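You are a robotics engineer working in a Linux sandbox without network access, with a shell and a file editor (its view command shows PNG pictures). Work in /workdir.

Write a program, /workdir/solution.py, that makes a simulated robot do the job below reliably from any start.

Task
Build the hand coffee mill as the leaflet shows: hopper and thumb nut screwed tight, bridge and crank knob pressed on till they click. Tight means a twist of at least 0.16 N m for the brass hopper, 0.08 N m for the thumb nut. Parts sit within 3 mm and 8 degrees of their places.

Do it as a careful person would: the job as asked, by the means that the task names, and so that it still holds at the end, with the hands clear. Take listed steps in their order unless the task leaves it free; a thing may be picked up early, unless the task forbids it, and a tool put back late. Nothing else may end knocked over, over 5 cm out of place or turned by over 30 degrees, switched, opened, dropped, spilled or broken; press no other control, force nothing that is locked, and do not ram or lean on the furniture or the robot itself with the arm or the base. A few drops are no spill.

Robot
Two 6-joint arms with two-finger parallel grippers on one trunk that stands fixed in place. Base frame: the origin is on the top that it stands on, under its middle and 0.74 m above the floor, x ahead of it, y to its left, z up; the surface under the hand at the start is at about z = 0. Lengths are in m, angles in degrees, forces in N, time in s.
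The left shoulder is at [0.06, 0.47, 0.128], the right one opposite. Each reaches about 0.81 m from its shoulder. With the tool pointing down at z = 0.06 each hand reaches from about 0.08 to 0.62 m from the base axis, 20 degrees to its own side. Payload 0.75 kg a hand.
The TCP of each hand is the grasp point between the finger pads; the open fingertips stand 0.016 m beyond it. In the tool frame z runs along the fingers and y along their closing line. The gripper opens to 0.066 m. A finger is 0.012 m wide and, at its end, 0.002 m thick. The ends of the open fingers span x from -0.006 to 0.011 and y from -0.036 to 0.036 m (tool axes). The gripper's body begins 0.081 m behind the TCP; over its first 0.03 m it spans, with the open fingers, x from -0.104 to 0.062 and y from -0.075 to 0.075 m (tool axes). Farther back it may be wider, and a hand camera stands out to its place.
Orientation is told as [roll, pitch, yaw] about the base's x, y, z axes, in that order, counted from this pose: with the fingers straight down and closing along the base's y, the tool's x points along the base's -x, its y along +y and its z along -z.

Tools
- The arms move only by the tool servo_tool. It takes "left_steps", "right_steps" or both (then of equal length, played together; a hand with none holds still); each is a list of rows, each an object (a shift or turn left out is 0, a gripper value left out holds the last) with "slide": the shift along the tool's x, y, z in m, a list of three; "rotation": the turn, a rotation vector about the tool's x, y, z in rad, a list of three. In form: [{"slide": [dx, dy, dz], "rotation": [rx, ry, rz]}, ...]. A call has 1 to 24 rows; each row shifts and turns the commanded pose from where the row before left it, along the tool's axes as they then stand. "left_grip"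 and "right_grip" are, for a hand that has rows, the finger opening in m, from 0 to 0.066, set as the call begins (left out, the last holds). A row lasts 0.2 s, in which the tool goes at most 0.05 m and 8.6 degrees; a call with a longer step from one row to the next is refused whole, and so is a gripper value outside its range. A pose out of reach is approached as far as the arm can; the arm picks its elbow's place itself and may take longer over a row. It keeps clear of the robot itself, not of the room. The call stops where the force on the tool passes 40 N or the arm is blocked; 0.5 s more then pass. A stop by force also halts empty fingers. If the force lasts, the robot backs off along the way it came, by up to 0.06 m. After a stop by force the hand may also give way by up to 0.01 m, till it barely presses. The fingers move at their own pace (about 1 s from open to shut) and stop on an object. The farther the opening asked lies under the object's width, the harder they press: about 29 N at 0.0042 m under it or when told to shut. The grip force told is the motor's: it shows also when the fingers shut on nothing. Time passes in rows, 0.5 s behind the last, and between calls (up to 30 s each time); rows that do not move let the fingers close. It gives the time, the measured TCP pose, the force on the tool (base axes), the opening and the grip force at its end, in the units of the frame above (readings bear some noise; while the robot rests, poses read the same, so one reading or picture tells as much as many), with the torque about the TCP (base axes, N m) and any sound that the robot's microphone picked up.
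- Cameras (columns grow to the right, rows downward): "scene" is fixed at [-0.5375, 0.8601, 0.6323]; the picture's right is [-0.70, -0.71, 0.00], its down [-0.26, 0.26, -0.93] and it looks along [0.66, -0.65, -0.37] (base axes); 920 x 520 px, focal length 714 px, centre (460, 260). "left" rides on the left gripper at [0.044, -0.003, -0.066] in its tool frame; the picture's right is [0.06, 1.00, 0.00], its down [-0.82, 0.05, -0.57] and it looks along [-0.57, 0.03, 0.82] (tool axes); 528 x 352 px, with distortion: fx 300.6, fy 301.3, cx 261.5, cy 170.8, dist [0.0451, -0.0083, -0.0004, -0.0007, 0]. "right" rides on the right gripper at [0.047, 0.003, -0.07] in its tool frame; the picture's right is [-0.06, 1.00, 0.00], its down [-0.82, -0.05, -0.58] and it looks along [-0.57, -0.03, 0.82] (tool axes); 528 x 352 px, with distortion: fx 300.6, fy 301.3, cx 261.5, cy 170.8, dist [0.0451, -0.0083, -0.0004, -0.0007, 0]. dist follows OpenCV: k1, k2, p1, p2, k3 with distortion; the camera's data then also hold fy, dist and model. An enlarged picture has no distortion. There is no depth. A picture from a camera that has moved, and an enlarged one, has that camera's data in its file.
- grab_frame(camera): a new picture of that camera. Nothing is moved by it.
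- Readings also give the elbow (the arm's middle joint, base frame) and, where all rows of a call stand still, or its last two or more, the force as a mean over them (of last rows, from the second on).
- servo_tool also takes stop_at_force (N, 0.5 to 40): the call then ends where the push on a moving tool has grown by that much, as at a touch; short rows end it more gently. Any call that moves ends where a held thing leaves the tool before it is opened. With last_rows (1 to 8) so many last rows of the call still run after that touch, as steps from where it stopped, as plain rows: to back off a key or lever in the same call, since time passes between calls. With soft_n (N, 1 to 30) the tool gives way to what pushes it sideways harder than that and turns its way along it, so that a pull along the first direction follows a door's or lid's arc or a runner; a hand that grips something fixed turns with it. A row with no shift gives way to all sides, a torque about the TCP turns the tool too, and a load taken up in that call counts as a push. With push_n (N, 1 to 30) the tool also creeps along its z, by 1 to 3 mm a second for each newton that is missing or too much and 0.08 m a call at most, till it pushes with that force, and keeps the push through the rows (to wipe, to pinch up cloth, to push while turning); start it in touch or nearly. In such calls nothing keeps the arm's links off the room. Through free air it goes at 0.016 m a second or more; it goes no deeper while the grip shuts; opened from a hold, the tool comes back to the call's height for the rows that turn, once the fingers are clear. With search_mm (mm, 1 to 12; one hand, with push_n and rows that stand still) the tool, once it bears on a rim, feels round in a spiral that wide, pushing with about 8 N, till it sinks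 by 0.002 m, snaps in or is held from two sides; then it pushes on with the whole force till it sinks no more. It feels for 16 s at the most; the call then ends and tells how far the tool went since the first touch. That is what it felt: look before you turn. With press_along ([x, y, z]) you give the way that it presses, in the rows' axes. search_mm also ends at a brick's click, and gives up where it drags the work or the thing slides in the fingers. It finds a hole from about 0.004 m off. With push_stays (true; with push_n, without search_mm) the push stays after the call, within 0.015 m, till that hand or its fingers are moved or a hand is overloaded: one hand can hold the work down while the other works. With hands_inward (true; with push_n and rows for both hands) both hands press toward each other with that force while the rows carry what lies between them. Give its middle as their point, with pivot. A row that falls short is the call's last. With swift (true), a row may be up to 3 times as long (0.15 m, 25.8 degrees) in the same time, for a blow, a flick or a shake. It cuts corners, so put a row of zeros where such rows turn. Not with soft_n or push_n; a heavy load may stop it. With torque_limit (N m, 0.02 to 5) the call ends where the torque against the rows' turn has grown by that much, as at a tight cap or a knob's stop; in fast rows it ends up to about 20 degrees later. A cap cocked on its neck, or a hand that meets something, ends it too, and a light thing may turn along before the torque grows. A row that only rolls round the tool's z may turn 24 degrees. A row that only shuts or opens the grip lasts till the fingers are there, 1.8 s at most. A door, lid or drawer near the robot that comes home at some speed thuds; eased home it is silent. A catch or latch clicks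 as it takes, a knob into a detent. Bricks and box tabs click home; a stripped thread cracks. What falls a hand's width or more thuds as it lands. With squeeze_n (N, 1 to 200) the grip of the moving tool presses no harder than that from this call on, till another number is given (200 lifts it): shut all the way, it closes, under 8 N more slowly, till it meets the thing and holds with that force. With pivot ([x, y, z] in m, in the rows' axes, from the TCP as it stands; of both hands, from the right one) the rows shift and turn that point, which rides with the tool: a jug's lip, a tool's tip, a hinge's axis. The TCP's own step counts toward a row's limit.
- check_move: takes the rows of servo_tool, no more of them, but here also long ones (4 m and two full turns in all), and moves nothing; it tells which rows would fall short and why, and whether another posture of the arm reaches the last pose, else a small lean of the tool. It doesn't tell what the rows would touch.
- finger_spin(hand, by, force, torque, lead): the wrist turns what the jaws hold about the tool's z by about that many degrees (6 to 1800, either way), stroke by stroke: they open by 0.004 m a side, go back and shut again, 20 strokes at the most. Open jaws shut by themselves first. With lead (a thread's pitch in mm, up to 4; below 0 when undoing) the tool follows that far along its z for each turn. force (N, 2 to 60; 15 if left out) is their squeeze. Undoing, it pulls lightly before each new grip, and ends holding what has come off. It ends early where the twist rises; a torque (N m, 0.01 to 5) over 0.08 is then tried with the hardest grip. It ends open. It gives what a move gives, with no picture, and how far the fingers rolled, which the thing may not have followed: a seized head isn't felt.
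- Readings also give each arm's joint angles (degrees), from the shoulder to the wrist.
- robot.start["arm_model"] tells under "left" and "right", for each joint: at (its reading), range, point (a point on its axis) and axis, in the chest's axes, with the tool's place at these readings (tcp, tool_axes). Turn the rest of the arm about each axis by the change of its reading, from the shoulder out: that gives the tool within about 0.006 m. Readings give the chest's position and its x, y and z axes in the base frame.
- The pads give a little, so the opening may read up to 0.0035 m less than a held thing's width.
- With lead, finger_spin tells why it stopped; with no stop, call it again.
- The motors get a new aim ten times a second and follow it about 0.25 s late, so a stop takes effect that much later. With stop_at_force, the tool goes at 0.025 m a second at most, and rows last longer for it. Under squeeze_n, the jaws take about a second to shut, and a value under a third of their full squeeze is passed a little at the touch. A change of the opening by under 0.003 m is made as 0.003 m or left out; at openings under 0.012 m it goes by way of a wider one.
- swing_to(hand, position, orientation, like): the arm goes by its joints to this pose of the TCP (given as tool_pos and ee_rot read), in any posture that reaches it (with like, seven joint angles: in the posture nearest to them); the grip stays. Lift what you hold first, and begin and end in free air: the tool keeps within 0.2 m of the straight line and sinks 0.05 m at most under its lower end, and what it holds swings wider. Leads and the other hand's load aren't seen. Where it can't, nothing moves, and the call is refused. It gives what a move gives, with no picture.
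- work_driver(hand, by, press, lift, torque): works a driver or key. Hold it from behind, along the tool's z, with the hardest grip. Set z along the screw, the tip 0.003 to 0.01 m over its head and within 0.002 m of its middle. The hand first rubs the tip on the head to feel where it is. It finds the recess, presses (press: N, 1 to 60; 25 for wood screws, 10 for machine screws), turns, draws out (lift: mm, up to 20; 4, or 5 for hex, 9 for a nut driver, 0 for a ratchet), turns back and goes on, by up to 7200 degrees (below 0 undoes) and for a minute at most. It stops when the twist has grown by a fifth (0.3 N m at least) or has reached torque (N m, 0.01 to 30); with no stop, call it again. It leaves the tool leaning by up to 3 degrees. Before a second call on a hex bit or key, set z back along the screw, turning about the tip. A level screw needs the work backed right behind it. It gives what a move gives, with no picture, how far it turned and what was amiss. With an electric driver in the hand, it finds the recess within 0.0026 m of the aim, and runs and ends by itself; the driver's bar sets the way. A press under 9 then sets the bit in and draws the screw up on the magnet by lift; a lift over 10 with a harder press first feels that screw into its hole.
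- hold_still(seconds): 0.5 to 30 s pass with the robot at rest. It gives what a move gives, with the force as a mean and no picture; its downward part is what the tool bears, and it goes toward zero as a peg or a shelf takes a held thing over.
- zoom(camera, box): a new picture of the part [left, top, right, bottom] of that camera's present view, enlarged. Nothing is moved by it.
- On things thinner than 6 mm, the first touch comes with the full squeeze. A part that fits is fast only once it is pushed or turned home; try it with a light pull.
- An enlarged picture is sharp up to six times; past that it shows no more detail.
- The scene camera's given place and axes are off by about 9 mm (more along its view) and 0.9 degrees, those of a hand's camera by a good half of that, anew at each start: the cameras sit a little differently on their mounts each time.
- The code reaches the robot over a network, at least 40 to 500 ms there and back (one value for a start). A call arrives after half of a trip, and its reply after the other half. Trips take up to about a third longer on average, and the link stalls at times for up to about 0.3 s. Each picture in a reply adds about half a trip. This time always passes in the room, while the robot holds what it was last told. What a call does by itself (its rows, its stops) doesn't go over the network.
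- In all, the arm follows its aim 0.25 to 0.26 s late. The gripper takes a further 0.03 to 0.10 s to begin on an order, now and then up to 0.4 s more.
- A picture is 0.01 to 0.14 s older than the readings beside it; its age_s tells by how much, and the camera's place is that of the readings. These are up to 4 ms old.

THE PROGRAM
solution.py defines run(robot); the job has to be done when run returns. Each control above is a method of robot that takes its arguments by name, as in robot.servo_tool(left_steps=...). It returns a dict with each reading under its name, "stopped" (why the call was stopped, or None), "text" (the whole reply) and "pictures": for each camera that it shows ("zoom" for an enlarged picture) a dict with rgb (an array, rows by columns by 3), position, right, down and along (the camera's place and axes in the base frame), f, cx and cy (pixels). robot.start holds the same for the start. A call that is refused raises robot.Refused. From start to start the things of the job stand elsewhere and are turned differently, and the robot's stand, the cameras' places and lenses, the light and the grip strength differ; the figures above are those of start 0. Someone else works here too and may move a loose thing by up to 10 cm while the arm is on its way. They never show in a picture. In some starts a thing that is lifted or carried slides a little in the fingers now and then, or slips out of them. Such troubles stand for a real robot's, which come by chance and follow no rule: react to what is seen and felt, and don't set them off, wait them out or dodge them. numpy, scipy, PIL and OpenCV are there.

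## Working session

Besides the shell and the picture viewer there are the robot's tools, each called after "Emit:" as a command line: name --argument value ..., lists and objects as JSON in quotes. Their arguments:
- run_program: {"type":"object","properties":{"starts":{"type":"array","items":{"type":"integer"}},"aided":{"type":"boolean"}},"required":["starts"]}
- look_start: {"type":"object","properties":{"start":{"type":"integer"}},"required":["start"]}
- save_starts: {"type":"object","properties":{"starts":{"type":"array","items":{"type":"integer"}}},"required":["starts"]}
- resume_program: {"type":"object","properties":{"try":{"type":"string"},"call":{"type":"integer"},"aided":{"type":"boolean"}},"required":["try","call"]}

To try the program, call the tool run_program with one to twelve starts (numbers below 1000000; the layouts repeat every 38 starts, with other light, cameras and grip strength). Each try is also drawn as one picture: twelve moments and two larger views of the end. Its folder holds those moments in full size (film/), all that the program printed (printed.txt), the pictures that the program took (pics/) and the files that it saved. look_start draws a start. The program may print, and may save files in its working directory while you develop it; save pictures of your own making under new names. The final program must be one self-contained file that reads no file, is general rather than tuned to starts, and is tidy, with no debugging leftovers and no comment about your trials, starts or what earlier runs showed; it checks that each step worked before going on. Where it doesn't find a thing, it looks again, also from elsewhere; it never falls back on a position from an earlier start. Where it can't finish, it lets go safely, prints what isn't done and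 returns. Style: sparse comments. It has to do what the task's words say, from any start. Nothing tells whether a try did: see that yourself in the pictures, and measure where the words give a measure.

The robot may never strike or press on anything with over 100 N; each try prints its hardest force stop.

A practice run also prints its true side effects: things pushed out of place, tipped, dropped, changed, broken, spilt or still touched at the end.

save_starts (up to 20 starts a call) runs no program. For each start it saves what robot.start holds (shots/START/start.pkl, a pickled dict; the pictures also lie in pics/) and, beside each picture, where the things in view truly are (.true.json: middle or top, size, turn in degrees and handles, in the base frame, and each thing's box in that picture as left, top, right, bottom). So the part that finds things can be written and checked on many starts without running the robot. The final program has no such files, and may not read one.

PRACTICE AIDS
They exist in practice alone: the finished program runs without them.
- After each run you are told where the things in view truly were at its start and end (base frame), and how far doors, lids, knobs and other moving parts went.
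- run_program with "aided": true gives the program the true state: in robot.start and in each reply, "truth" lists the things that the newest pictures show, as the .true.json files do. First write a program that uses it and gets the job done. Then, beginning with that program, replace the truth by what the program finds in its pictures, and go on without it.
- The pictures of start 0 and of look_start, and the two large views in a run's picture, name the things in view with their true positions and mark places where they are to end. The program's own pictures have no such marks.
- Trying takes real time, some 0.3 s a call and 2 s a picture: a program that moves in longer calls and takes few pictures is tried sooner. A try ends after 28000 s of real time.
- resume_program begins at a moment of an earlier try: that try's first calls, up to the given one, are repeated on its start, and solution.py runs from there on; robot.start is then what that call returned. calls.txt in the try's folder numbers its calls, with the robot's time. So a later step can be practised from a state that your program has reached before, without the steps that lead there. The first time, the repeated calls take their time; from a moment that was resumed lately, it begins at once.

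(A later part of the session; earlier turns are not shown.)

```bash
cd /workdir; wc -l src/p*.py; cat src/p0_base.py src/p2_parts.py src/p4_arm.py
```

```text
    90 src/p0_base.py
   130 src/p1_shape.py
   133 src/p2_parts.py
   170 src/p3_fit.py
   258 src/p4_arm.py
    81 src/p5_calib.py
   124 src/p6_room.py
   256 src/p6a_find.py
   240 src/p7_bench.py
   233 src/p8_hands.py
   575 src/p9_mill.py
  2290 total
"""Builds the hand coffee mill: every part is found and steered by fitting its outline in the hand cameras."""
from copy import copy
from functools import lru_cache
from itertools import product

import numpy as np
import cv2
from numpy.lib.stride_tricks import sliding_window_view
from scipy.spatial import ConvexHull
from scipy.spatial.transform import Rotation

MM = 1e-3
DEG = np.pi / 180
EX, EY, EZ = np.eye(3)


# ---------------------------------------------------------------- poses

def unit(v):
    v = np.asarray(v, float)
    return v / (np.linalg.norm(v, axis=-1, keepdims=True) + 1e-12)


def norm(v):
    return float(np.linalg.norm(v))


def wrap(angle, period=2 * np.pi):
    return (angle + period / 2) % period - period / 2


def rot(vector):
    return cv2.Rodrigues(np.asarray(vector, float))[0]


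def rotvec(matrix):
    return Rotation.from_matrix(matrix[:3, :3]).as_rotvec()


def pose(p=(0, 0, 0), turn=None):
    T = np.eye(4)
    T[:3, 3] = p
    if turn is not None:
        turn = np.asarray(turn, float)
        T[:3, :3] = turn if turn.ndim == 2 else rot(turn)
    return T


def inv(T):
    return pose(-T[:3, :3].T @ T[:3, 3], T[:3, :3].T)


def apply(T, points):
    return np.asarray(points) @ T[:3, :3].T + T[:3, 3]


def shifted(T, by):
    return pose(T[:3, 3] + by, T[:3, :3])


def nudged(T, step):
    """Shifts a pose and turns it about its own origin, both in the outer axes."""
    return pose(T[:3, 3] + step[:3], rot(step[3:]) @ T[:3, :3])


def gap_to(A, B):
    return np.r_[B[:3, 3] - A[:3, 3], rotvec(B[:3, :3] @ A[:3, :3].T)]


def squared_up(matrix):
    u, _, v = np.linalg.svd(np.asarray(matrix, float))
    return u @ v


def turn_between(a, b):
    axis = np.cross(unit(a), unit(b))
    return unit(axis) * np.arctan2(norm(axis), unit(a) @ unit(b))


def heading(v):
    return float(np.arctan2(v[1], v[0]))


def level(angle):
    return np.array([np.cos(angle), np.sin(angle), 0.0])


def tilt_of(T):
    return float(np.arccos(np.clip(T[2, 2], -1, 1)))



# ---------------------------------------------------------------- the kit (mm, each part standing on z = 0)

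def oblong(x, y, z):
    return [(-x, -y, z), (x, -y, z), (x, y, z), (-x, y, z)]


def hexagon(across, z):
    return [tuple(level((k + 0.5) * np.pi / 3) * across / np.sqrt(3) + z * EZ) for k in range(6)]


def case_shape(front=True):
    s = Shape()
    s.block((-61.5, 61.5), (-61.5, 61.5), (2, 14.2)).loop(oblong(61.5, 61.5, 14.3), 10).loop(oblong(61.5, 61.5, 2), 10, 0.6)
    s.block((-56, 56), (-56, 56), (56, 76)).loop(oblong(56, 56, 76), 16).loop(oblong(56, 56, 56), 10, 0.6)
    for x, y, _ in oblong(1, 1, 0):
        s.line((56 * x, 56 * y, 56), (56 * x, 56 * y, 76), 4).line((52 * x, 52 * y, 14), (52 * x, 52 * y, 56), 6)
    a, b, c, d = oblong(52, 52, 14.3)
    s.line(b, c, 10).line(c, d, 10).line(d, a, 10)
    if front:
        s.block((-52, -28.6), (-52, 52), (14, 56)).block((28.6, 52), (-52, 52), (14, 56)).block((-29, 29), (40, 52), (14, 56))
        for x in (-1, 1):
            s.line((52 * x, -52, 14.3), (28.6 * x, -52, 14.3), 4).line((28.6 * x, -52, 14), (28.6 * x, -52, 56), 8)
    else:
        s.block((-52, 52), (-52, 52), (14, 56)).line(a, b, 10)
    collar = [(34, 76.05), (34, 80), (26.5, 80), (26.5, 90), (24.4, 90), (23.5, 89), (23.5, 80), (12.2, 80), (11.3, 79.1), (11.3, 76.05)]
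    return s.turned(collar, (5, 8), (2,)).circle(4.25, 76.05, 14)


def drawer_shape():
    s, w, l, h, t = Shape(), 27.6, 45, 39.7, 3.1
    s.block((-w, t - w), (-l, l), (0, h)).block((w - t, w), (-l, l), (0, h)).block((-w, w), (-l, l), (0, 2))
    s.block((-w, w), (-l, t - l), (0, h)).block((-w, w), (l - t, l), (0, h))
    s.loop(oblong(w, l, h), 14).loop(oblong(w, l, 0), 14).loop(oblong(w - t, l - t, h), 14).loop(oblong(w - t, l - t, 2), 10, 0.5)
    for x, y, _ in oblong(w, l, 0):
        s.line((x, y, 0), (x, y, h), 8)
    rims = [[(8 * np.cos(a), y, 20 + 8 * np.sin(a)) for a in np.arange(12) * np.pi / 6] for y in (-64, -54)]
    return s.hull(rims[0] + rims[1]).loop(rims[0], 2).loop(rims[1], 2).line(rims[0][0], rims[1][0], 6).line(rims[0][6], rims[1][6], 6)


def spindle_shape():
    profile = [(0, 0), (3, 0), (4, 1), (4, 24.5), (7, 24.5), (7, 26.7), (4, 26.7), (4, 68), (4, 110.7), (3.4, 110.8),
               (3.4, 118.8), (2.95, 118.9), (2.95, 127.4), (1.9, 129), (0, 129)]
    s = Shape().turned(profile, (7, 9, 10, 11, 12), (2, 4, 6, 7, 11, 12))
    return s.wall(3.8, 111, 3.8, 118, 5, weight=0.5)


def crank_shape():
    s = Shape().lathe([(3.7, 0), (10, 0), (10, 8), (3.7, 8)]).wall(10, 0, 10, 8, 5).loop(hexagon(7.2, 8), 3)
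    s.block((9, 85), (-5.2, 5.2), (0.2, 6.8))
    for z in (0, 8):
        s.circle(10, z, 32, arc=(32, 328))
    for z in (0.2, 6.8):
        s.line((11, -5.2, z), (85, -5.2, z), 16).line((11, 5.2, z), (85, 5.2, z), 16).line((85, -5.2, z), (85, 5.2, z), 4)
    s.lathe([(0, 6.8), (4, 6.8), (4, 25), (2.8, 26), (0, 26)], (78, 0)).circle(4, 6.8, 14, (78, 0))
    return s.circle(3.2, 25.9, 16, (78, 0), 2.5).wall(4, 6.8, 4, 25, 10, (78, 0), 2.5)


def bridge_shape():
    s = Shape().turned([(25.7, 0), (25.7, 6), (30, 6), (30, 14), (22, 14), (22, 0)], (1,), (0, 2))
    return s.turned([(14.6, 3), (14.6, 14), (12.1, 14), (11.3, 13.2), (11.3, 10), (4.7, 10), (4.7, 3)], (3, 6))


def board_shape():
    return Shape().block((-140, 140), (-130, 130), (0, 9)).loop(oblong(140, 130, 9), 40)


def leaflet_shape():
    s = Shape().block((0, 300), (-210, 210), (-3, 0)).line((0, -210, 0), (0, 210, 0), 60)
    return s.line((0, -210, 0), (80, -210, 0)).line((0, 210, 0), (80, 210, 0))


class Kind:
    """A part: its outline, its paint, its grips and its bulk as rounded boxes (middle, half sizes, corner radius).

    A grip is (x, y, width, height of the fingertips, top of the gripped face, direction of the hand or None for any).
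    The paint is a test of colour: weights for the logarithms of red, green and blue, and the least sum.
    """

    def __init__(self, name, shape, paint=None, grips=(), bulk=None):
        self.name, self.shape, self.paint, self.grips = name, shape, paint, grips
        low, high = shape.corners.min(0), shape.corners.max(0)
        self.middle, self.size, self.height, self.radius = (low + high) / 2, norm(high - low), high[2], -low[0]
        self.round = not shape.hulls
        r, h = self.radius / MM, self.height / MM / 2
        self.bulk = np.array(bulk or [(0, 0, h, r, r, h, r)], float) * MM


def round_part(profile, unseen=(), walls=(0,)):
    return Shape().turned(profile, unseen, walls)


def across(width, top, *tips):
    return [(0, 0, width, tip, top, None) for tip in tips]


RED, BLUE, BRASS = (1, -2, 1, 0.15), (-1, 0, 1, 0.15), (-1, 2, -1, 0.25)
WOOD, STEEL, DARK, LIGHT = (1, 0, -1, 0.35), (-1, 0, 1, -0.4), (0, -1, 0, -4.7), (0, 1, 0, 5.1)
PLAIN_CASE = case_shape(False)
JAMBS = Shape().line((-28.4, -52, 16), (-28.4, -52, 50), 16).line((28.4, -52, 16), (28.4, -52, 50), 16)
CASE = Kind('case', case_shape(), None, across(53, 90, 81.5),
            [(0, 0, 7, 61.5, 61.5, 7, 0), (0, 0, 45, 56, 56, 31, 0), (0, 0, 83, 26.5, 26.5, 7, 26.5)])
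DRAWER = Kind('drawer', drawer_shape(), WOOD, [(0, y, 56, 20, 40, way) for y in (-28, -18) for way in (90, -90)],
              [(0, 0, 20, 28, 45, 20, 0), (0, -55, 20, 8, 10, 8, 0)])
BEARING = Kind('bearing', round_part([(4.9, 0), (11, 0), (11, 8), (4.9, 8), (4.3, 7.4), (4.3, 0.6)], (4, 5), (1,))
               .circle(9.2, 8, 28).circle(6.05, 8, 20).circle(9.2, 0, 28).circle(6.05, 0, 20), RED, across(22, 8, 3.3))
SPINDLE = Kind('spindle', spindle_shape(), STEEL, across(8, 110, 38, 55), [(0, 0, 64.5, 4, 4, 64.5, 4)])
CONE = Kind('cone burr', round_part([(14, 0), (14, 9), (12.1, 9), (8, 20), (4.3, 20), (4.3, 0)], (2,), (0, 2)),
            STEEL, across(28, 9, 2.5))
RING = Kind('ring burr', round_part([(23, 0), (23, 26), (20, 26), (15, 0)]), BLUE, across(46, 26, 16))
HOPPER = Kind('hopper', round_part([(30, 0), (30, 62), (27, 62), (27, 32.5), (19.3, 21), (26.6, 20), (26.6, 0)], (5,)),
              BRASS, across(60, 62, 28, 38))
BRIDGE = Kind('bridge', bridge_shape(), DARK, across(60, 14, 7.5))
LID = Kind('lid', round_part([(30, 0), (30, 9), (28, 11), (4.5, 11), (4.5, 5.6), (26, 5.6), (26, 0)], (5,)),
           WOOD, across(60, 9, 2.5))
SPACER = Kind('spacer', round_part([(5.15, 0), (9, 0), (9, 8), (5.15, 8), (4.35, 7.2), (4.35, 0.8)], (4, 5), (1,)),
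              LIGHT, across(18, 8, 2))
CRANK = Kind('crank', crank_shape(), DARK,
             [(x, 0, 10.4, 1.8, 6.8, way) for x in (20, 35) for way in (0, 180)] + [(78, 0, 8, 11, 25, way) for way in (90, -90)],
             [(0, 0, 4, 10, 10, 4, 10), (47, 0, 3.5, 38, 5.2, 3.5, 0), (78, 0, 13, 4, 4, 13, 4)])
NUT = Kind('thumb nut', round_part([(4, 0), (11.75, 0), (11.75, 14.6), (0, 15), (0, 8), (3, 8)], (5,), (1,)),
           BRASS, across(24, 14.6, 4))
KNOB = Kind('crank knob', round_part([(5, 0), (13.9, 0), (13.9, 25), (11.9, 30), (0, 32), (0, 20), (4, 20)], (2, 6), (1, 2)),
            DARK, across(28, 25, 10))

SLAB, RAILS = (0, 0, 4.5, 140, 130, 4.5, 0), [(0, y, 12.5, 20, 3, 3.5, 0) for y in (30, 90)]
BURR_BOARD = Kind('burr board', board_shape(), bulk=[SLAB])
HOLDER = Kind('holder', Shape().lathe([(0, 0), (10.5, 0), (10.5, 25), (0, 25)]))
HOLDER_PLACE = pose((0.085, 0.085, 0.01))
CRANK_BOARD = Kind('crank board', board_shape(), bulk=[SLAB, *RAILS])
LEAFLET = Kind('leaflet', leaflet_shape(), bulk=[(150, 0, -50, 150, 210, 50, 0)])
LEAFLET_SLOPE = pose((0, 0, 3 * MM), -EY * 62 * DEG)

# ---------------------------------------------------------------- one arm

FINGERS_DOWN = np.diag([-1.0, 1.0, -1.0])
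OPEN = 0.066
TIP = 0.016
SAG = np.array([0, 2.5, 1.95, 6.4, 2.05, 0]) * DEG
PLAY = np.array([0.25, 0.12, 0.1, 0.12, 0.06, 0.32]) * DEG
LOADED_PLAY = np.array([0, 1.2, 1.1, 0, 0, 0]) * DEG
JITTER = np.array([0.07, 0.12, 0.22, 0.2, 0.25, 0.2]) * DEG
GAIN = np.array([43, 265, 227, 10.4, 37, 10.4])
ERROR_SIZES = np.r_[np.array([1.5, 1.2, 1.2, 4, 4, 4]) * DEG, [4 * MM] * 3, [0.45 * DEG] * 3, np.array([1.0, 1.5, 2.0, 2.0]) * DEG]


class Trouble(Exception):
    pass


def hand_turn(facing, lean=0.0):
    """The tool's axes: the camera looks toward `facing`, and the fingers lean that way from straight down."""
    return rot(EZ * facing) @ rot(-EY * lean) @ FINGERS_DOWN


class Arm:
    """Kinematics and motion. Poses are true ones: the errors learnt from pictures are taken into account."""

    def __init__(self, robot, side):
        self.robot, self.side = robot, side
        self.sign = 1 if side == 'left' else -1
        start, used = robot.start, [0, 1, 3, 4, 5, 6]
        model = start['arm_model'][side]
        chest = pose(start['chest position'], squared_up(np.transpose(start['chest axes'])))
        self.q0 = np.array(model['at'])[used] * DEG
        self.limits = np.array(model['range'])[used] * DEG
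        self.pivots = apply(chest, np.array(model['point'])[used])
        self.axes = unit(np.array(model['axis'])[used]) @ chest[:3, :3].T
        self.home = chest @ pose(model['tcp'], squared_up(np.transpose(model['tool_axes'])))
        self.shoulder = self.pivots[1]
        picture = start['pictures'][side]
        self.told_mount = inv(self.home) @ View(picture).told
        self.lens = picture['f'], np.array([picture['cx'], picture['cy']]), np.array(picture['rgb'].shape[1::-1])
        self.errors = np.zeros(16)
        self.q, self.gap, self.twist, self.force = self.q0.copy(), start[side + '_finger_gap'], 0.0, 0.0
        self.lag = np.zeros(6)
        self.drift = np.zeros((6, 2))
        self.drift_doubt = np.tile(np.diag([0.25, 0.1]) ** 2 * DEG ** 2, (6, 1, 1))
        self.aim = self.chain(self.q - SAG * self.load(self.q))[0]
        self.held, self.dropped = None, None
        self.lost, self.clicked, self.parked, self.busy = False, False, False, False

    def chain(self, q):
        R, t = np.eye(3), np.zeros(3)
        axes, pivots = np.empty((6, 3)), np.empty((6, 3))
        for j in range(6):
            axes[j], pivots[j] = R @ self.axes[j], R @ self.pivots[j] + t
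            R = R @ rot(self.axes[j] * (q[j] - self.q0[j]))
            t = pivots[j] - R @ self.pivots[j]
        T = pose(t, R) @ self.home
        return T, np.vstack([np.cross(axes, T[:3, 3] - pivots).T, axes.T]), pivots

    def load(self, q):
        T, J, _ = self.chain(q)
        return J.T @ np.r_[-EZ, 0.1 * T[1, 2], -0.1 * T[0, 2], 0]

    def bend(self, q):
        return self.errors[:6] + np.r_[0, self.errors[12:], 0] * self.load(q)

    def tool(self, q=None):
        q = self.q if q is None else q
        return self.chain(q + self.bend(q))[0]

    @property
    def mount(self):
        return self.told_mount @ pose(self.errors[6:9], self.errors[9:12])

    def invert(self, T, q):
        q = q.copy()
        for _ in range(25):
            now, J, _ = self.chain(q)
            miss = gap_to(now, T)
            if abs(miss).max() < 1e-6:
                return q
            step = np.linalg.solve(J.T @ J + 1e-7 * np.eye(6), J.T @ miss)
            q += step / max(1, abs(step).max() / 0.5)
        return None

    def solve(self, T, near=None):
        """The motor angles for a true pose, or None."""
        if near is None:
            wrist = T[:3, 3] - 0.2 * T[:3, 2] - self.shoulder
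            if norm(wrist) > 0.6:
                return None
            near = np.array([0, 0, 100, 0, 75, 0]) * DEG
            near[0] = wrap(self.q0[0] + self.axes[0, 2] * (heading(wrist) - heading(self.pivots[4] - self.shoulder)))
            seed = self.chain(near)[0]
            near[5] = rotvec(seed.T[:3, :3] @ rot(turn_between(T[:3, 2], seed[:3, 2])) @ T[:3, :3])[2] * (self.axes[5] @ self.home[:3, 2])
            q = self.solve(T, near)
            if q is not None and q[4] + self.errors[4] < 0:
                q = self.solve(T, np.r_[q[:3], q[3] + np.pi, -q[4] - 2 * self.errors[4], q[5] + np.pi])
            return None if q is None else wrap(q)
        q = self.invert(T, near + self.bend(near))
        return None if q is None else q - self.bend(q - self.errors[:6])

    def room(self, q):
        """The least angle left to a joint's end or to a stretched or flipped posture."""
        if q is None:
            return -1.0
        return float(min((q - self.limits[:, 0]).min(), (self.limits[:, 1] - q).min(), q[2] - 27 * DEG, 156 * DEG - q[2], q[4] - 12 * DEG))

    def read(self, reply):
        side = self.side
        if side + '_tool_pos' in reply:
            turn = Rotation.from_euler('xyz', reply[side + '_ee_rot'], degrees=True).as_matrix() @ FINGERS_DOWN
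            q = np.array(reply[side + '_joint angles'])[[0, 1, 3, 4, 5, 6]] * DEG
            fine = self.invert(pose(reply[side + '_tool_pos'], turn), q)
            self.q = fine if fine is not None and abs(fine - q).max() < DEG else q
            self.gap, self.twist = reply[side + '_finger_gap'], -np.array(reply[side + '_torque']) @ turn[:, 2]
            self.force = norm(reply[side + '_ft_force'])
            self.clicked |= 'snap' in reply['text'] or 'click' in reply['text']

    def aim_for(self, q, lag, force=None):
        """What to command for the motors to rest at q, pushing with a force."""
        push = 0 if force is None else self.chain(q)[1][:3].T @ force / GAIN
        load = self.load(q)
        return q - SAG * load - self.drift[:, 0] + (PLAY + LOADED_PLAY * abs(load) + self.drift[:, 1]) * lag + push

    def send(self, aims, grip=None, **options):
        """Plays commanded joint angles, one a row. True if the torque limit ended it; any other stop is trouble."""
        rows = []
        for q in aims:
            T = self.chain(q)[0]
            first, gap = self.aim, gap_to(self.aim, T)
            parts = int(max(norm(gap[:3]) / 0.048, norm(gap[3:]) / (8.3 * DEG))) + 1
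            for k in range(1, parts + 1):
                goal = nudged(first, gap * k / parts)
                step, self.aim = inv(self.aim) @ goal, goal
                rows.append({'slide': step[:3, 3].tolist(), 'rotation': rotvec(step).tolist()})
        if grip is not None:
            options[self.side + '_grip'] = float(np.clip(grip, 0, OPEN))
        rows = rows or [{'slide': [0.0, 0.0, 0.0]}]
        for first in range(0, len(rows), 24):
            reply = self.robot.servo_tool(**{self.side + '_steps': rows[first:first + 24]}, **options)
            options.pop(self.side + '_grip', None)
            self.read(reply)
            if reply['stopped'] or 'short' in reply['text']:
                tight = 'torque grew' in reply['text']
                self.aim, self.lag, self.lost = self.chain(self.q if tight else self.aim_for(self.q, 0))[0], np.zeros(6), True
                if tight:
                    return True
                if self.held and 'left the tool' in reply['text']:
                    self.lose()
                raise Trouble('the %s arm %s' % (self.side, (reply['stopped'] or 'fell short').split(';')[0]))
        return False

    def lose(self):
        self.dropped, self.held = Thing(self.held.kind, self.tool() @ self.held.T), None

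    def play(self, path, grip=None, learn=True, force=None):
        """Follows motor angles, leading each joint by its friction, and then takes the lead off so that it rests."""
        aims, before, start = [], self.q, self.q
        for q in path:
            self.lag = np.clip(self.lag + (q - before) / (0.03 * DEG), -1, 1)
            aims.append(self.aim_for(q, self.lag, force))
            before = q
        lag, self.lag = self.lag, np.zeros(6)
        self.send(aims + aims[-1:] * 2 + [self.aim_for(before, self.lag, force)], grip)
        if learn and force is None:
            self.learn(start, before, lag)

    def learn(self, start, goal, lag):
        """Updates each joint's sag and friction from where it came to rest."""
        miss = self.q - goal
        if self.lost or abs(miss).max() > 1.4 * DEG:
            self.aim, self.lost = self.chain(self.aim_for(self.q, 0))[0], False
            return
        stirred = np.maximum(abs(goal - start), abs(self.q - start)) > 0.1 * DEG
        for j in np.flatnonzero(stirred & (abs(lag) > 0.99)):
            doubt = self.drift_doubt[j] + np.diag([0.04 * DEG + min(0.01 * abs(goal - start).max(), 0.12 * DEG), 0.015 * DEG]) ** 2
            h = np.array([1, -lag[j]])
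            gain = doubt @ h / (h @ doubt @ h + JITTER[j] ** 2)
            self.drift[j] += gain * miss[j]
            self.drift_doubt[j] = doubt - np.outer(gain, h @ doubt)

    @staticmethod
    def timing(rows):
        n = int(np.ceil(rows + min(2.0, 1.5 * rows)))
        speed = np.minimum(np.minimum(np.arange(n) + 0.5, n - 0.5 - np.arange(n)), 2.5)
        return np.cumsum(speed) / speed.sum()

    def straight(self, T, speed):
        q, first = self.q, self.tool()
        gap, path = gap_to(first, T), []
        for s in self.timing(max(norm(gap[:3]) / (0.2 * speed), norm(gap[3:]) / (6.5 * DEG), 0.01)):
            q = self.solve(nudged(first, gap * s), q)
            if self.room(q) < -8 * DEG or (q < self.limits[:, 0]).any() or (q > self.limits[:, 1]).any():
                raise Trouble('a pose is out of reach of the %s arm' % self.side)
            path.append(q)
        return path

    def move(self, T, speed=0.1, grip=None, learn=True, force=None):
        self.play(self.straight(T, speed), grip, learn, force)

    def relax(self):
        self.play([self.q], learn=False)

    def roll(self, to, push=0.0, rate=8, **options):
        """Turns the last joint alone, while the hand pushes down."""
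        start, rows = self.q, int(abs(to - self.q[5]) / DEG / rate) + 1
        down = self.solve(shifted(self.tool(), -2 * MM * EZ), start) - start
        lag = np.clip(down / (0.1 * DEG), -1, 1) * (push > 0) * (0, 1, 1, 0, 1, 0)
        lag[5] = np.sign(to - start[5])
        angles = np.linspace(start[5], to, rows + 1)[1:]
        return self.send([self.aim_for(np.r_[start[:5], angle], lag, -EZ * push) for angle in angles], **options)

    def settle(self, T, within=0.6 * MM, tries=4):
        """Corrects the rest position till the fingertips are that close to the pose."""
        for _ in range(tries):
            if self.miss(T) < within:
                break
            self.move(T, 0.05)

    def miss(self, T):
        gap = gap_to(self.tool(), T)
        return max(norm(gap[:3] * (1, 1, 0.6)), 0.06 * norm(gap[3:]))

    def grip(self, opening):
        self.send([], opening)

    def look(self, target=None, size=None):
        """A picture that just holds a ball of that size at the target; else the whole view."""
        f, centre, full = self.lens
        box = np.r_[0, 0, full]
        if target is not None:
            p = apply(inv(self.tool() @ self.mount), target)
            half = np.clip(f * size / 2 / max(p[2], 0.02), full[1] / 12, full[1] / 2) * np.array([full[0] / full[1], 1])
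            middle = np.clip(centre + f * p[:2] / max(p[2], 0.02), half, full - half)
            box = np.r_[middle - half, middle + half]
        return self.snap(box)

    def snap(self, box):
        view = View(self.robot.zoom(camera=self.side, box=[int(round(v)) for v in box])['pictures']['zoom'])
        q = self.invert(view.told @ inv(self.told_mount), self.q)
        if q is not None and abs(q - self.q).max() < 2 * DEG:
            self.q = q
        view.arm, view.q, view.tool, view.camera = self, self.q, self.tool(), self.camera()
        view.blockers = [(finger_shape(round(self.gap / MM, 1)), view.tool)]
        if self.held:
            view.blockers.append((self.held.kind.shape, view.tool @ self.held.T))
        return view

    def camera(self, q=None):
        return self.tool(q) @ self.mount

    def pose_to_see(self, target, facing, lean, distance):
        turn = hand_turn(facing, lean)
        eye = np.asarray(target) - turn @ self.mount[:3, 2] * distance
        return pose(eye - turn @ self.mount[:3, 3], turn)
```

```bash
cd /workdir; cat src/p8_hands.py
```

```text
# ---------------------------------------------------------------- taking and putting down

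PAD = np.array([3.5, 0, 13]) * MM
UPRIGHT = (0, 8, -8, 16, -16)
STEEP = UPRIGHT + (25, -25, 35, -35, 45, -45, 55, -55, 70, -70, 90, -90, 110, -110, 135, -135)
ALL_ROUND = np.arange(0, 360, 20) * DEG


def grip_pose(grip, way, lean):
    """The tool's pose on a part; the more it leans, the higher the pads sit, to keep the fingertips up."""
    x, y, _, tips, top, _ = grip
    height = min(tips + 3 * np.cos(lean) + 5.5 * abs(np.sin(lean)), top - 1.5)
    return pose(np.array([x, y, height]) * MM, hand_turn(way, lean)) @ pose(-PAD)


def strain(arm, *postures):
    """How awkward postures are; without end if one is out of reach."""
    room = min(arm.room(q) for q in postures) / DEG
    return np.inf if room <= 0 else abs(postures[0][5]) / DEG / 40 + abs(postures[0][3]) / DEG / 20 + max(13 - room, 0) / 2


class Grip:
    def __init__(self, cost, over, opening, width, T):
        self.cost, self.over, self.opening, self.width, self.T = cost, over, opening, width, T


class Handler(Bench):
    def plan_grip(self, arm, thing, leans, usable, failed=()):
        """The best free grip on a part, or None. `usable` gives the cost of going on with it from the part's pose in the hand."""
        kind, space, itself = thing.kind, self.space(arm, [thing]), Space(thing.solids)
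        best, later = Grip(np.inf, *[None] * 4), {}
        for lean, (rank, grip) in product(leans, enumerate(kind.grips)):
            for way in range(0, 360, 15) if grip[5] is None else [grip[5]]:
                G = grip_pose(grip, way * DEG, lean * DEG)
                cost = min(abs(lean), 45 + abs(lean) / 10) + 2 * rank + 15 * sum(norm(gap_to(G, old)[3:]) < 0.4 for old in failed)
                key = (lean, rank, 0 if kind.round else way)
                if cost + later.get(key, 0) >= best.cost or (thing.T @ G)[2, 2] > -0.5:
                    continue
                on = arm.solve(thing.T @ G)
                back = max(kind.height - grip[3] * MM, 0.008) + 0.012
                over = arm.solve(thing.T @ G @ pose(-back * EZ), on) if arm.room(on) > 0 else None
                cost += strain(arm, on, over)
                if cost + later.get(key, 0) >= best.cost:
                    continue
                for spare, short in product((12, 7), (0, 2)):
                    opening = min((grip[2] + spare) * MM, OPEN)
                    balls = [arm_balls(arm, on + share * (over - on), opening) for share in (short * MM / back, 0.5, 1)]
                    if space.clearance(np.vstack(balls)) > 0.6 * MM and itself.clearance(balls[0][balls[0][:, 3] > 0]) > 2 * MM:
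                        aside = space.clearance(np.vstack([balls[0] + np.r_[4 * MM * level(a), 0] for a in np.arange(4) * np.pi / 2]))
                        cost += 12 - spare + 4 * short + 3 * max(-aside / MM, 0)
                        if cost < best.cost and key not in later:
                            later[key] = usable(arm, inv(G))
                        if cost + later.get(key, 0) < best.cost:
                            best = Grip(cost + later[key], over, opening, grip[2] * MM, G @ pose(-short * MM * EZ))
                        break
        say('grip', kind.name, best.cost, best.over is not None and (np.arccos(-best.T[2, 2]) / DEG, best.opening, best.over / DEG))  #D
        return best if best.over is not None else None

    def plan_put(self, arm, held, target, rise, ahead=0.0, turns=ALL_ROUND, without=()):
        """The cost and the best turn about the target's axis in which the arm can lower a part onto it."""
        space, options = self.space(arm, without), []
        for turn in turns:
            tool = target @ pose(turn=EZ * turn) @ inv(held)
            low = arm.solve(tool) if tool[2, 2] < -0.5 else None
            if arm.room(low) > 0:
                high = [arm.solve(shifted(tool, rise * EZ - out * tool[:3, 0] * (1, 1, 0)), low) for out in (0, ahead)]
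                options.append((strain(arm, low, *high), turn, low, high[0]))
        for cost, turn, *postures in sorted(options, key=lambda option: option[0]):
            if cost < np.inf and min(space.clearance(arm_balls(arm, q)) for q in postures) > -MM:
                return cost, turn
        return np.inf, None

    def close_on(self, arm, thing, grip):
        """Shuts the fingers on a part after a last look. False if it isn't there, or isn't between them."""
        self.go(arm, grip.over, grip.opening)
        kind, loose_tilt = thing.kind, 0.5 if tilt_of(thing.T) < 0.1 * DEG else 4
        view = arm.look(thing.middle, kind.size + 0.024)
        prior = stiffness((8 * MM, 8 * MM, 3 * MM), np.array([loose_tilt, loose_tilt, 4]) * DEG)
        fit = match(view, kind.shape, thing.T, prior, 0.01, self.shapes([thing]), depths=(1,))
        note(kind.name, view, fit, thing.T)  #D
        if fit.score < 0.38:
            return False
        goal = fit.T @ grip.T
        arm.settle(goal @ pose(EZ * (inv(goal) @ arm.tool())[2, 3]), 0.8 * MM, 3)
        arm.move(goal, 0.05)
        arm.settle(goal, 0.7 * MM, 3)
        say('at grip', (inv(goal) @ arm.tool())[:3, 3] / MM)  #D
        held = inv(arm.tool()) @ fit.T
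        arm.grip(0)
        say('gap', arm.gap / MM)  #D
        if not -3.5 * MM < arm.gap - grip.width < 1.5 * MM:
            arm.grip(grip.opening)
            arm.move(goal @ pose(-0.03 * EZ), 0.05)
            return False
        arm.held = Thing(kind, shifted(held, -EY * (held @ grip.T)[1, 3]))
        return True

    def take(self, arm, thing, grip, failed):
        failed.append(grip.T)
        if not self.close_on(arm, thing, grip):
            return False
        self.loose.remove(thing)
        self.rise(arm, 0.04 if thing.kind is SPINDLE else 0.02)
        self.see_held(arm)
        return True

    def rise(self, arm, by):
        """Lifts the hand straight up; over the mill, till it is above the spindle."""
        tool = arm.tool()
        lowest = arm_balls(arm, arm.q, held=arm.held)[:, 2].min()
        if self.case and norm((tool[:3, 3] - self.case.middle)[:2]) < 0.045:
            by = max(by, (0.198 if any(part.kind is SPINDLE for part in self.built) else 0.1) - lowest)
        arm.move(shifted(tool, by * EZ), 0.06, learn=False)

    def see_held(self, arm):
        """Measures how the part sits in the fingers, where it may have slid or swung."""
        held = arm.held
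        view = arm.look(apply(arm.tool(), held.middle), held.kind.size + 0.016)
        view.blockers.pop()
        axes = np.kron(np.eye(2), view.tool[:3, :3])
        prior = axes @ stiffness((4 * MM, 1 * MM, 4 * MM), (2 * DEG, 8 * DEG, 3 * DEG)) @ axes.T
        fits = []
        for swing in (0, 12, -12, 25, -25):
            start = view.tool @ pose(PAD, EY * swing * DEG) @ pose(-PAD) @ held.T
            fits.append(match(view, held.kind.shape, start, prior, 0.008 if swing else 0.004, depths=(1,)))
            if fits[0].score > 0.6:
                break
        fit = max(fits, key=lambda fit: fit.score * min(fit.count, 60))
        note(held.kind.name, view, fit, view.tool @ held.T, 'held')  #D
        if fit.score < 0.33:
            raise Trouble('the %s does not sit well in the fingers' % held.kind.name)
        held.T = inv(view.tool) @ fit.T

    def let_go(self, arm, more=0.009):
        arm.relax()
        arm.grip(arm.gap + more)
        arm.held = None

    def free_spots(self, kind, without):
        """Flat, roomy places in easy reach of the arm that builds with this part."""
        arm = self.arm_for(kind)
        places = np.array([(x, y * arm.sign, 0.012) for x in np.arange(0.06, 0.5, 0.015) for y in np.arange(0.11, 0.4, 0.015)])
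        outside, reach = self.off_boards(places), np.hypot(*(places - arm.shoulder)[:, :2].T)
        room = np.minimum(Space(self.clutter(without)).distances(places) - kind.size / 2, 0.07)
        worth = room - 0.3 * abs(reach - 0.36) - (abs(outside) < kind.size / 2 + 0.008)
        places[:, 2], chosen = 0.009 * (outside < 0), []
        for place in places[np.argsort(-worth)]:
            if len(chosen) < 4 and all(norm(place - other) > 0.06 for other in chosen):
                chosen.append(place)
        return chosen

    def plan_lay(self, arm, kind, held, without=(), quarters=(0, 1, -1), turn_sets=(ALL_ROUND,)):
        """Yields costs and poses of putting a part down, upright or a quarter turn from that."""
        for quarter, place, turns in product(quarters, self.free_spots(kind, without), turn_sets):
            stance = pose(turn=unit(held[1, :3] * (1, 1, 0)) * quarter * np.pi / 2) @ pose(-kind.middle)
            heights = apply(stance, kind.shape.corners)[:, 2]
            stance[2, 3] -= heights.min()
            if np.ptp(heights) < 0.07:
                cost, turn = self.plan_put(arm, held @ inv(stance), pose(place), 0.025, turns=turns, without=without)
                if turn is not None:
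                    yield cost + 80 * abs(quarter), pose(place, EZ * turn) @ stance

    def plan_move(self, arm, thing, quarters, failed=()):
        def usable(arm, held):
            return next(self.plan_lay(arm, thing.kind, held, [thing], quarters), [np.inf])[0]
        return self.plan_grip(arm, thing, STEEP, usable, failed)

    def place_for(self, arm, held):
        """Where to stand a held part; failing that, where to lay it so that a new grip can stand it up."""
        for _, T in self.plan_lay(arm, held.kind, held.T, quarters=[0]):
            return T
        sideways = [T for _, T in self.plan_lay(arm, held.kind, held.T, (), (1, -1), ALL_ROUND[::2, None])]
        if not sideways:
            raise Trouble('there is no place to put the %s down' % held.kind.name)
        grips = [(self.plan_move(arm, Thing(held.kind, T), [0]), T) for T in sideways[:18]]
        return min(grips, key=lambda item: item[0].cost if item[0] else np.inf)[1]

    def lay_down(self, arm):
        held = arm.held
        target = self.place_for(arm, held)
        self.go(arm, arm.solve(shifted(target @ inv(held.T), 0.025 * EZ)))
        arm.move(shifted(target @ inv(held.T), -1.5 * MM * EZ), 0.03, learn=False)
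        self.let_go(arm)
        self.loose.insert(0, Thing(held.kind, target))
        arm.move(shifted(arm.tool() @ pose(-0.03 * EZ), 0.01 * EZ), 0.05, learn=False)

    def rearrange(self, thing, failed):
        """Puts a part that lies badly at a free place, and stands it up."""
        for arm in sorted(self.arms, key=lambda arm: norm(thing.middle - arm.shoulder)):
            self.park(self.other(arm))
            grip = self.plan_move(arm, thing, (0, 1, -1), failed)
            if grip:
                if self.take(arm, thing, grip, failed):
                    self.lay_down(arm)
                    failed.clear()
                return
        raise Trouble('the %s cannot be gripped where it lies' % thing.kind.name)

    def fetch(self, kind, usable, leans=UPRIGHT):
        arm, failed = self.arm_for(kind), []
        for _ in range(8):
            thing = self.locate(kind)
            grip = self.plan_grip(arm, thing, leans, usable, failed)
            if grip is None:
                self.rearrange(thing, failed)
            elif self.take(arm, thing, grip, failed):
                return arm
        raise Trouble('the %s could not be taken' % kind.name)

    def note_fall(self, thing):
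        if thing.kind is not CASE:
            self.loose.insert(0, Thing(thing.kind, pose((thing.middle - thing.kind.middle) * (1, 1, 0))))

    def back_off(self, arm):
        """After trouble: frees the hand, and puts down what it holds."""
        arm.busy = False
        if arm.held and (arm.held.kind is CASE or arm.gap < min(grip[2] for grip in arm.held.kind.grips) * MM - 4 * MM):
            arm.lose()
        if arm.dropped:
            self.note_fall(arm.dropped)
            arm.dropped = None
        if arm.parked:
            return
        if not arm.held:
            arm.grip(arm.gap + 0.012)
        if arm.tool()[2, 2] > -0.5:
            arm.move(arm.tool() @ pose(-0.045 * EZ), 0.05, learn=False)
        elif self.space(arm).clearance(arm_balls(arm, arm.q, held=arm.held)) < 0.012:
            self.rise(arm, 0.025)
        if arm.held:
            self.lay_down(arm)
```

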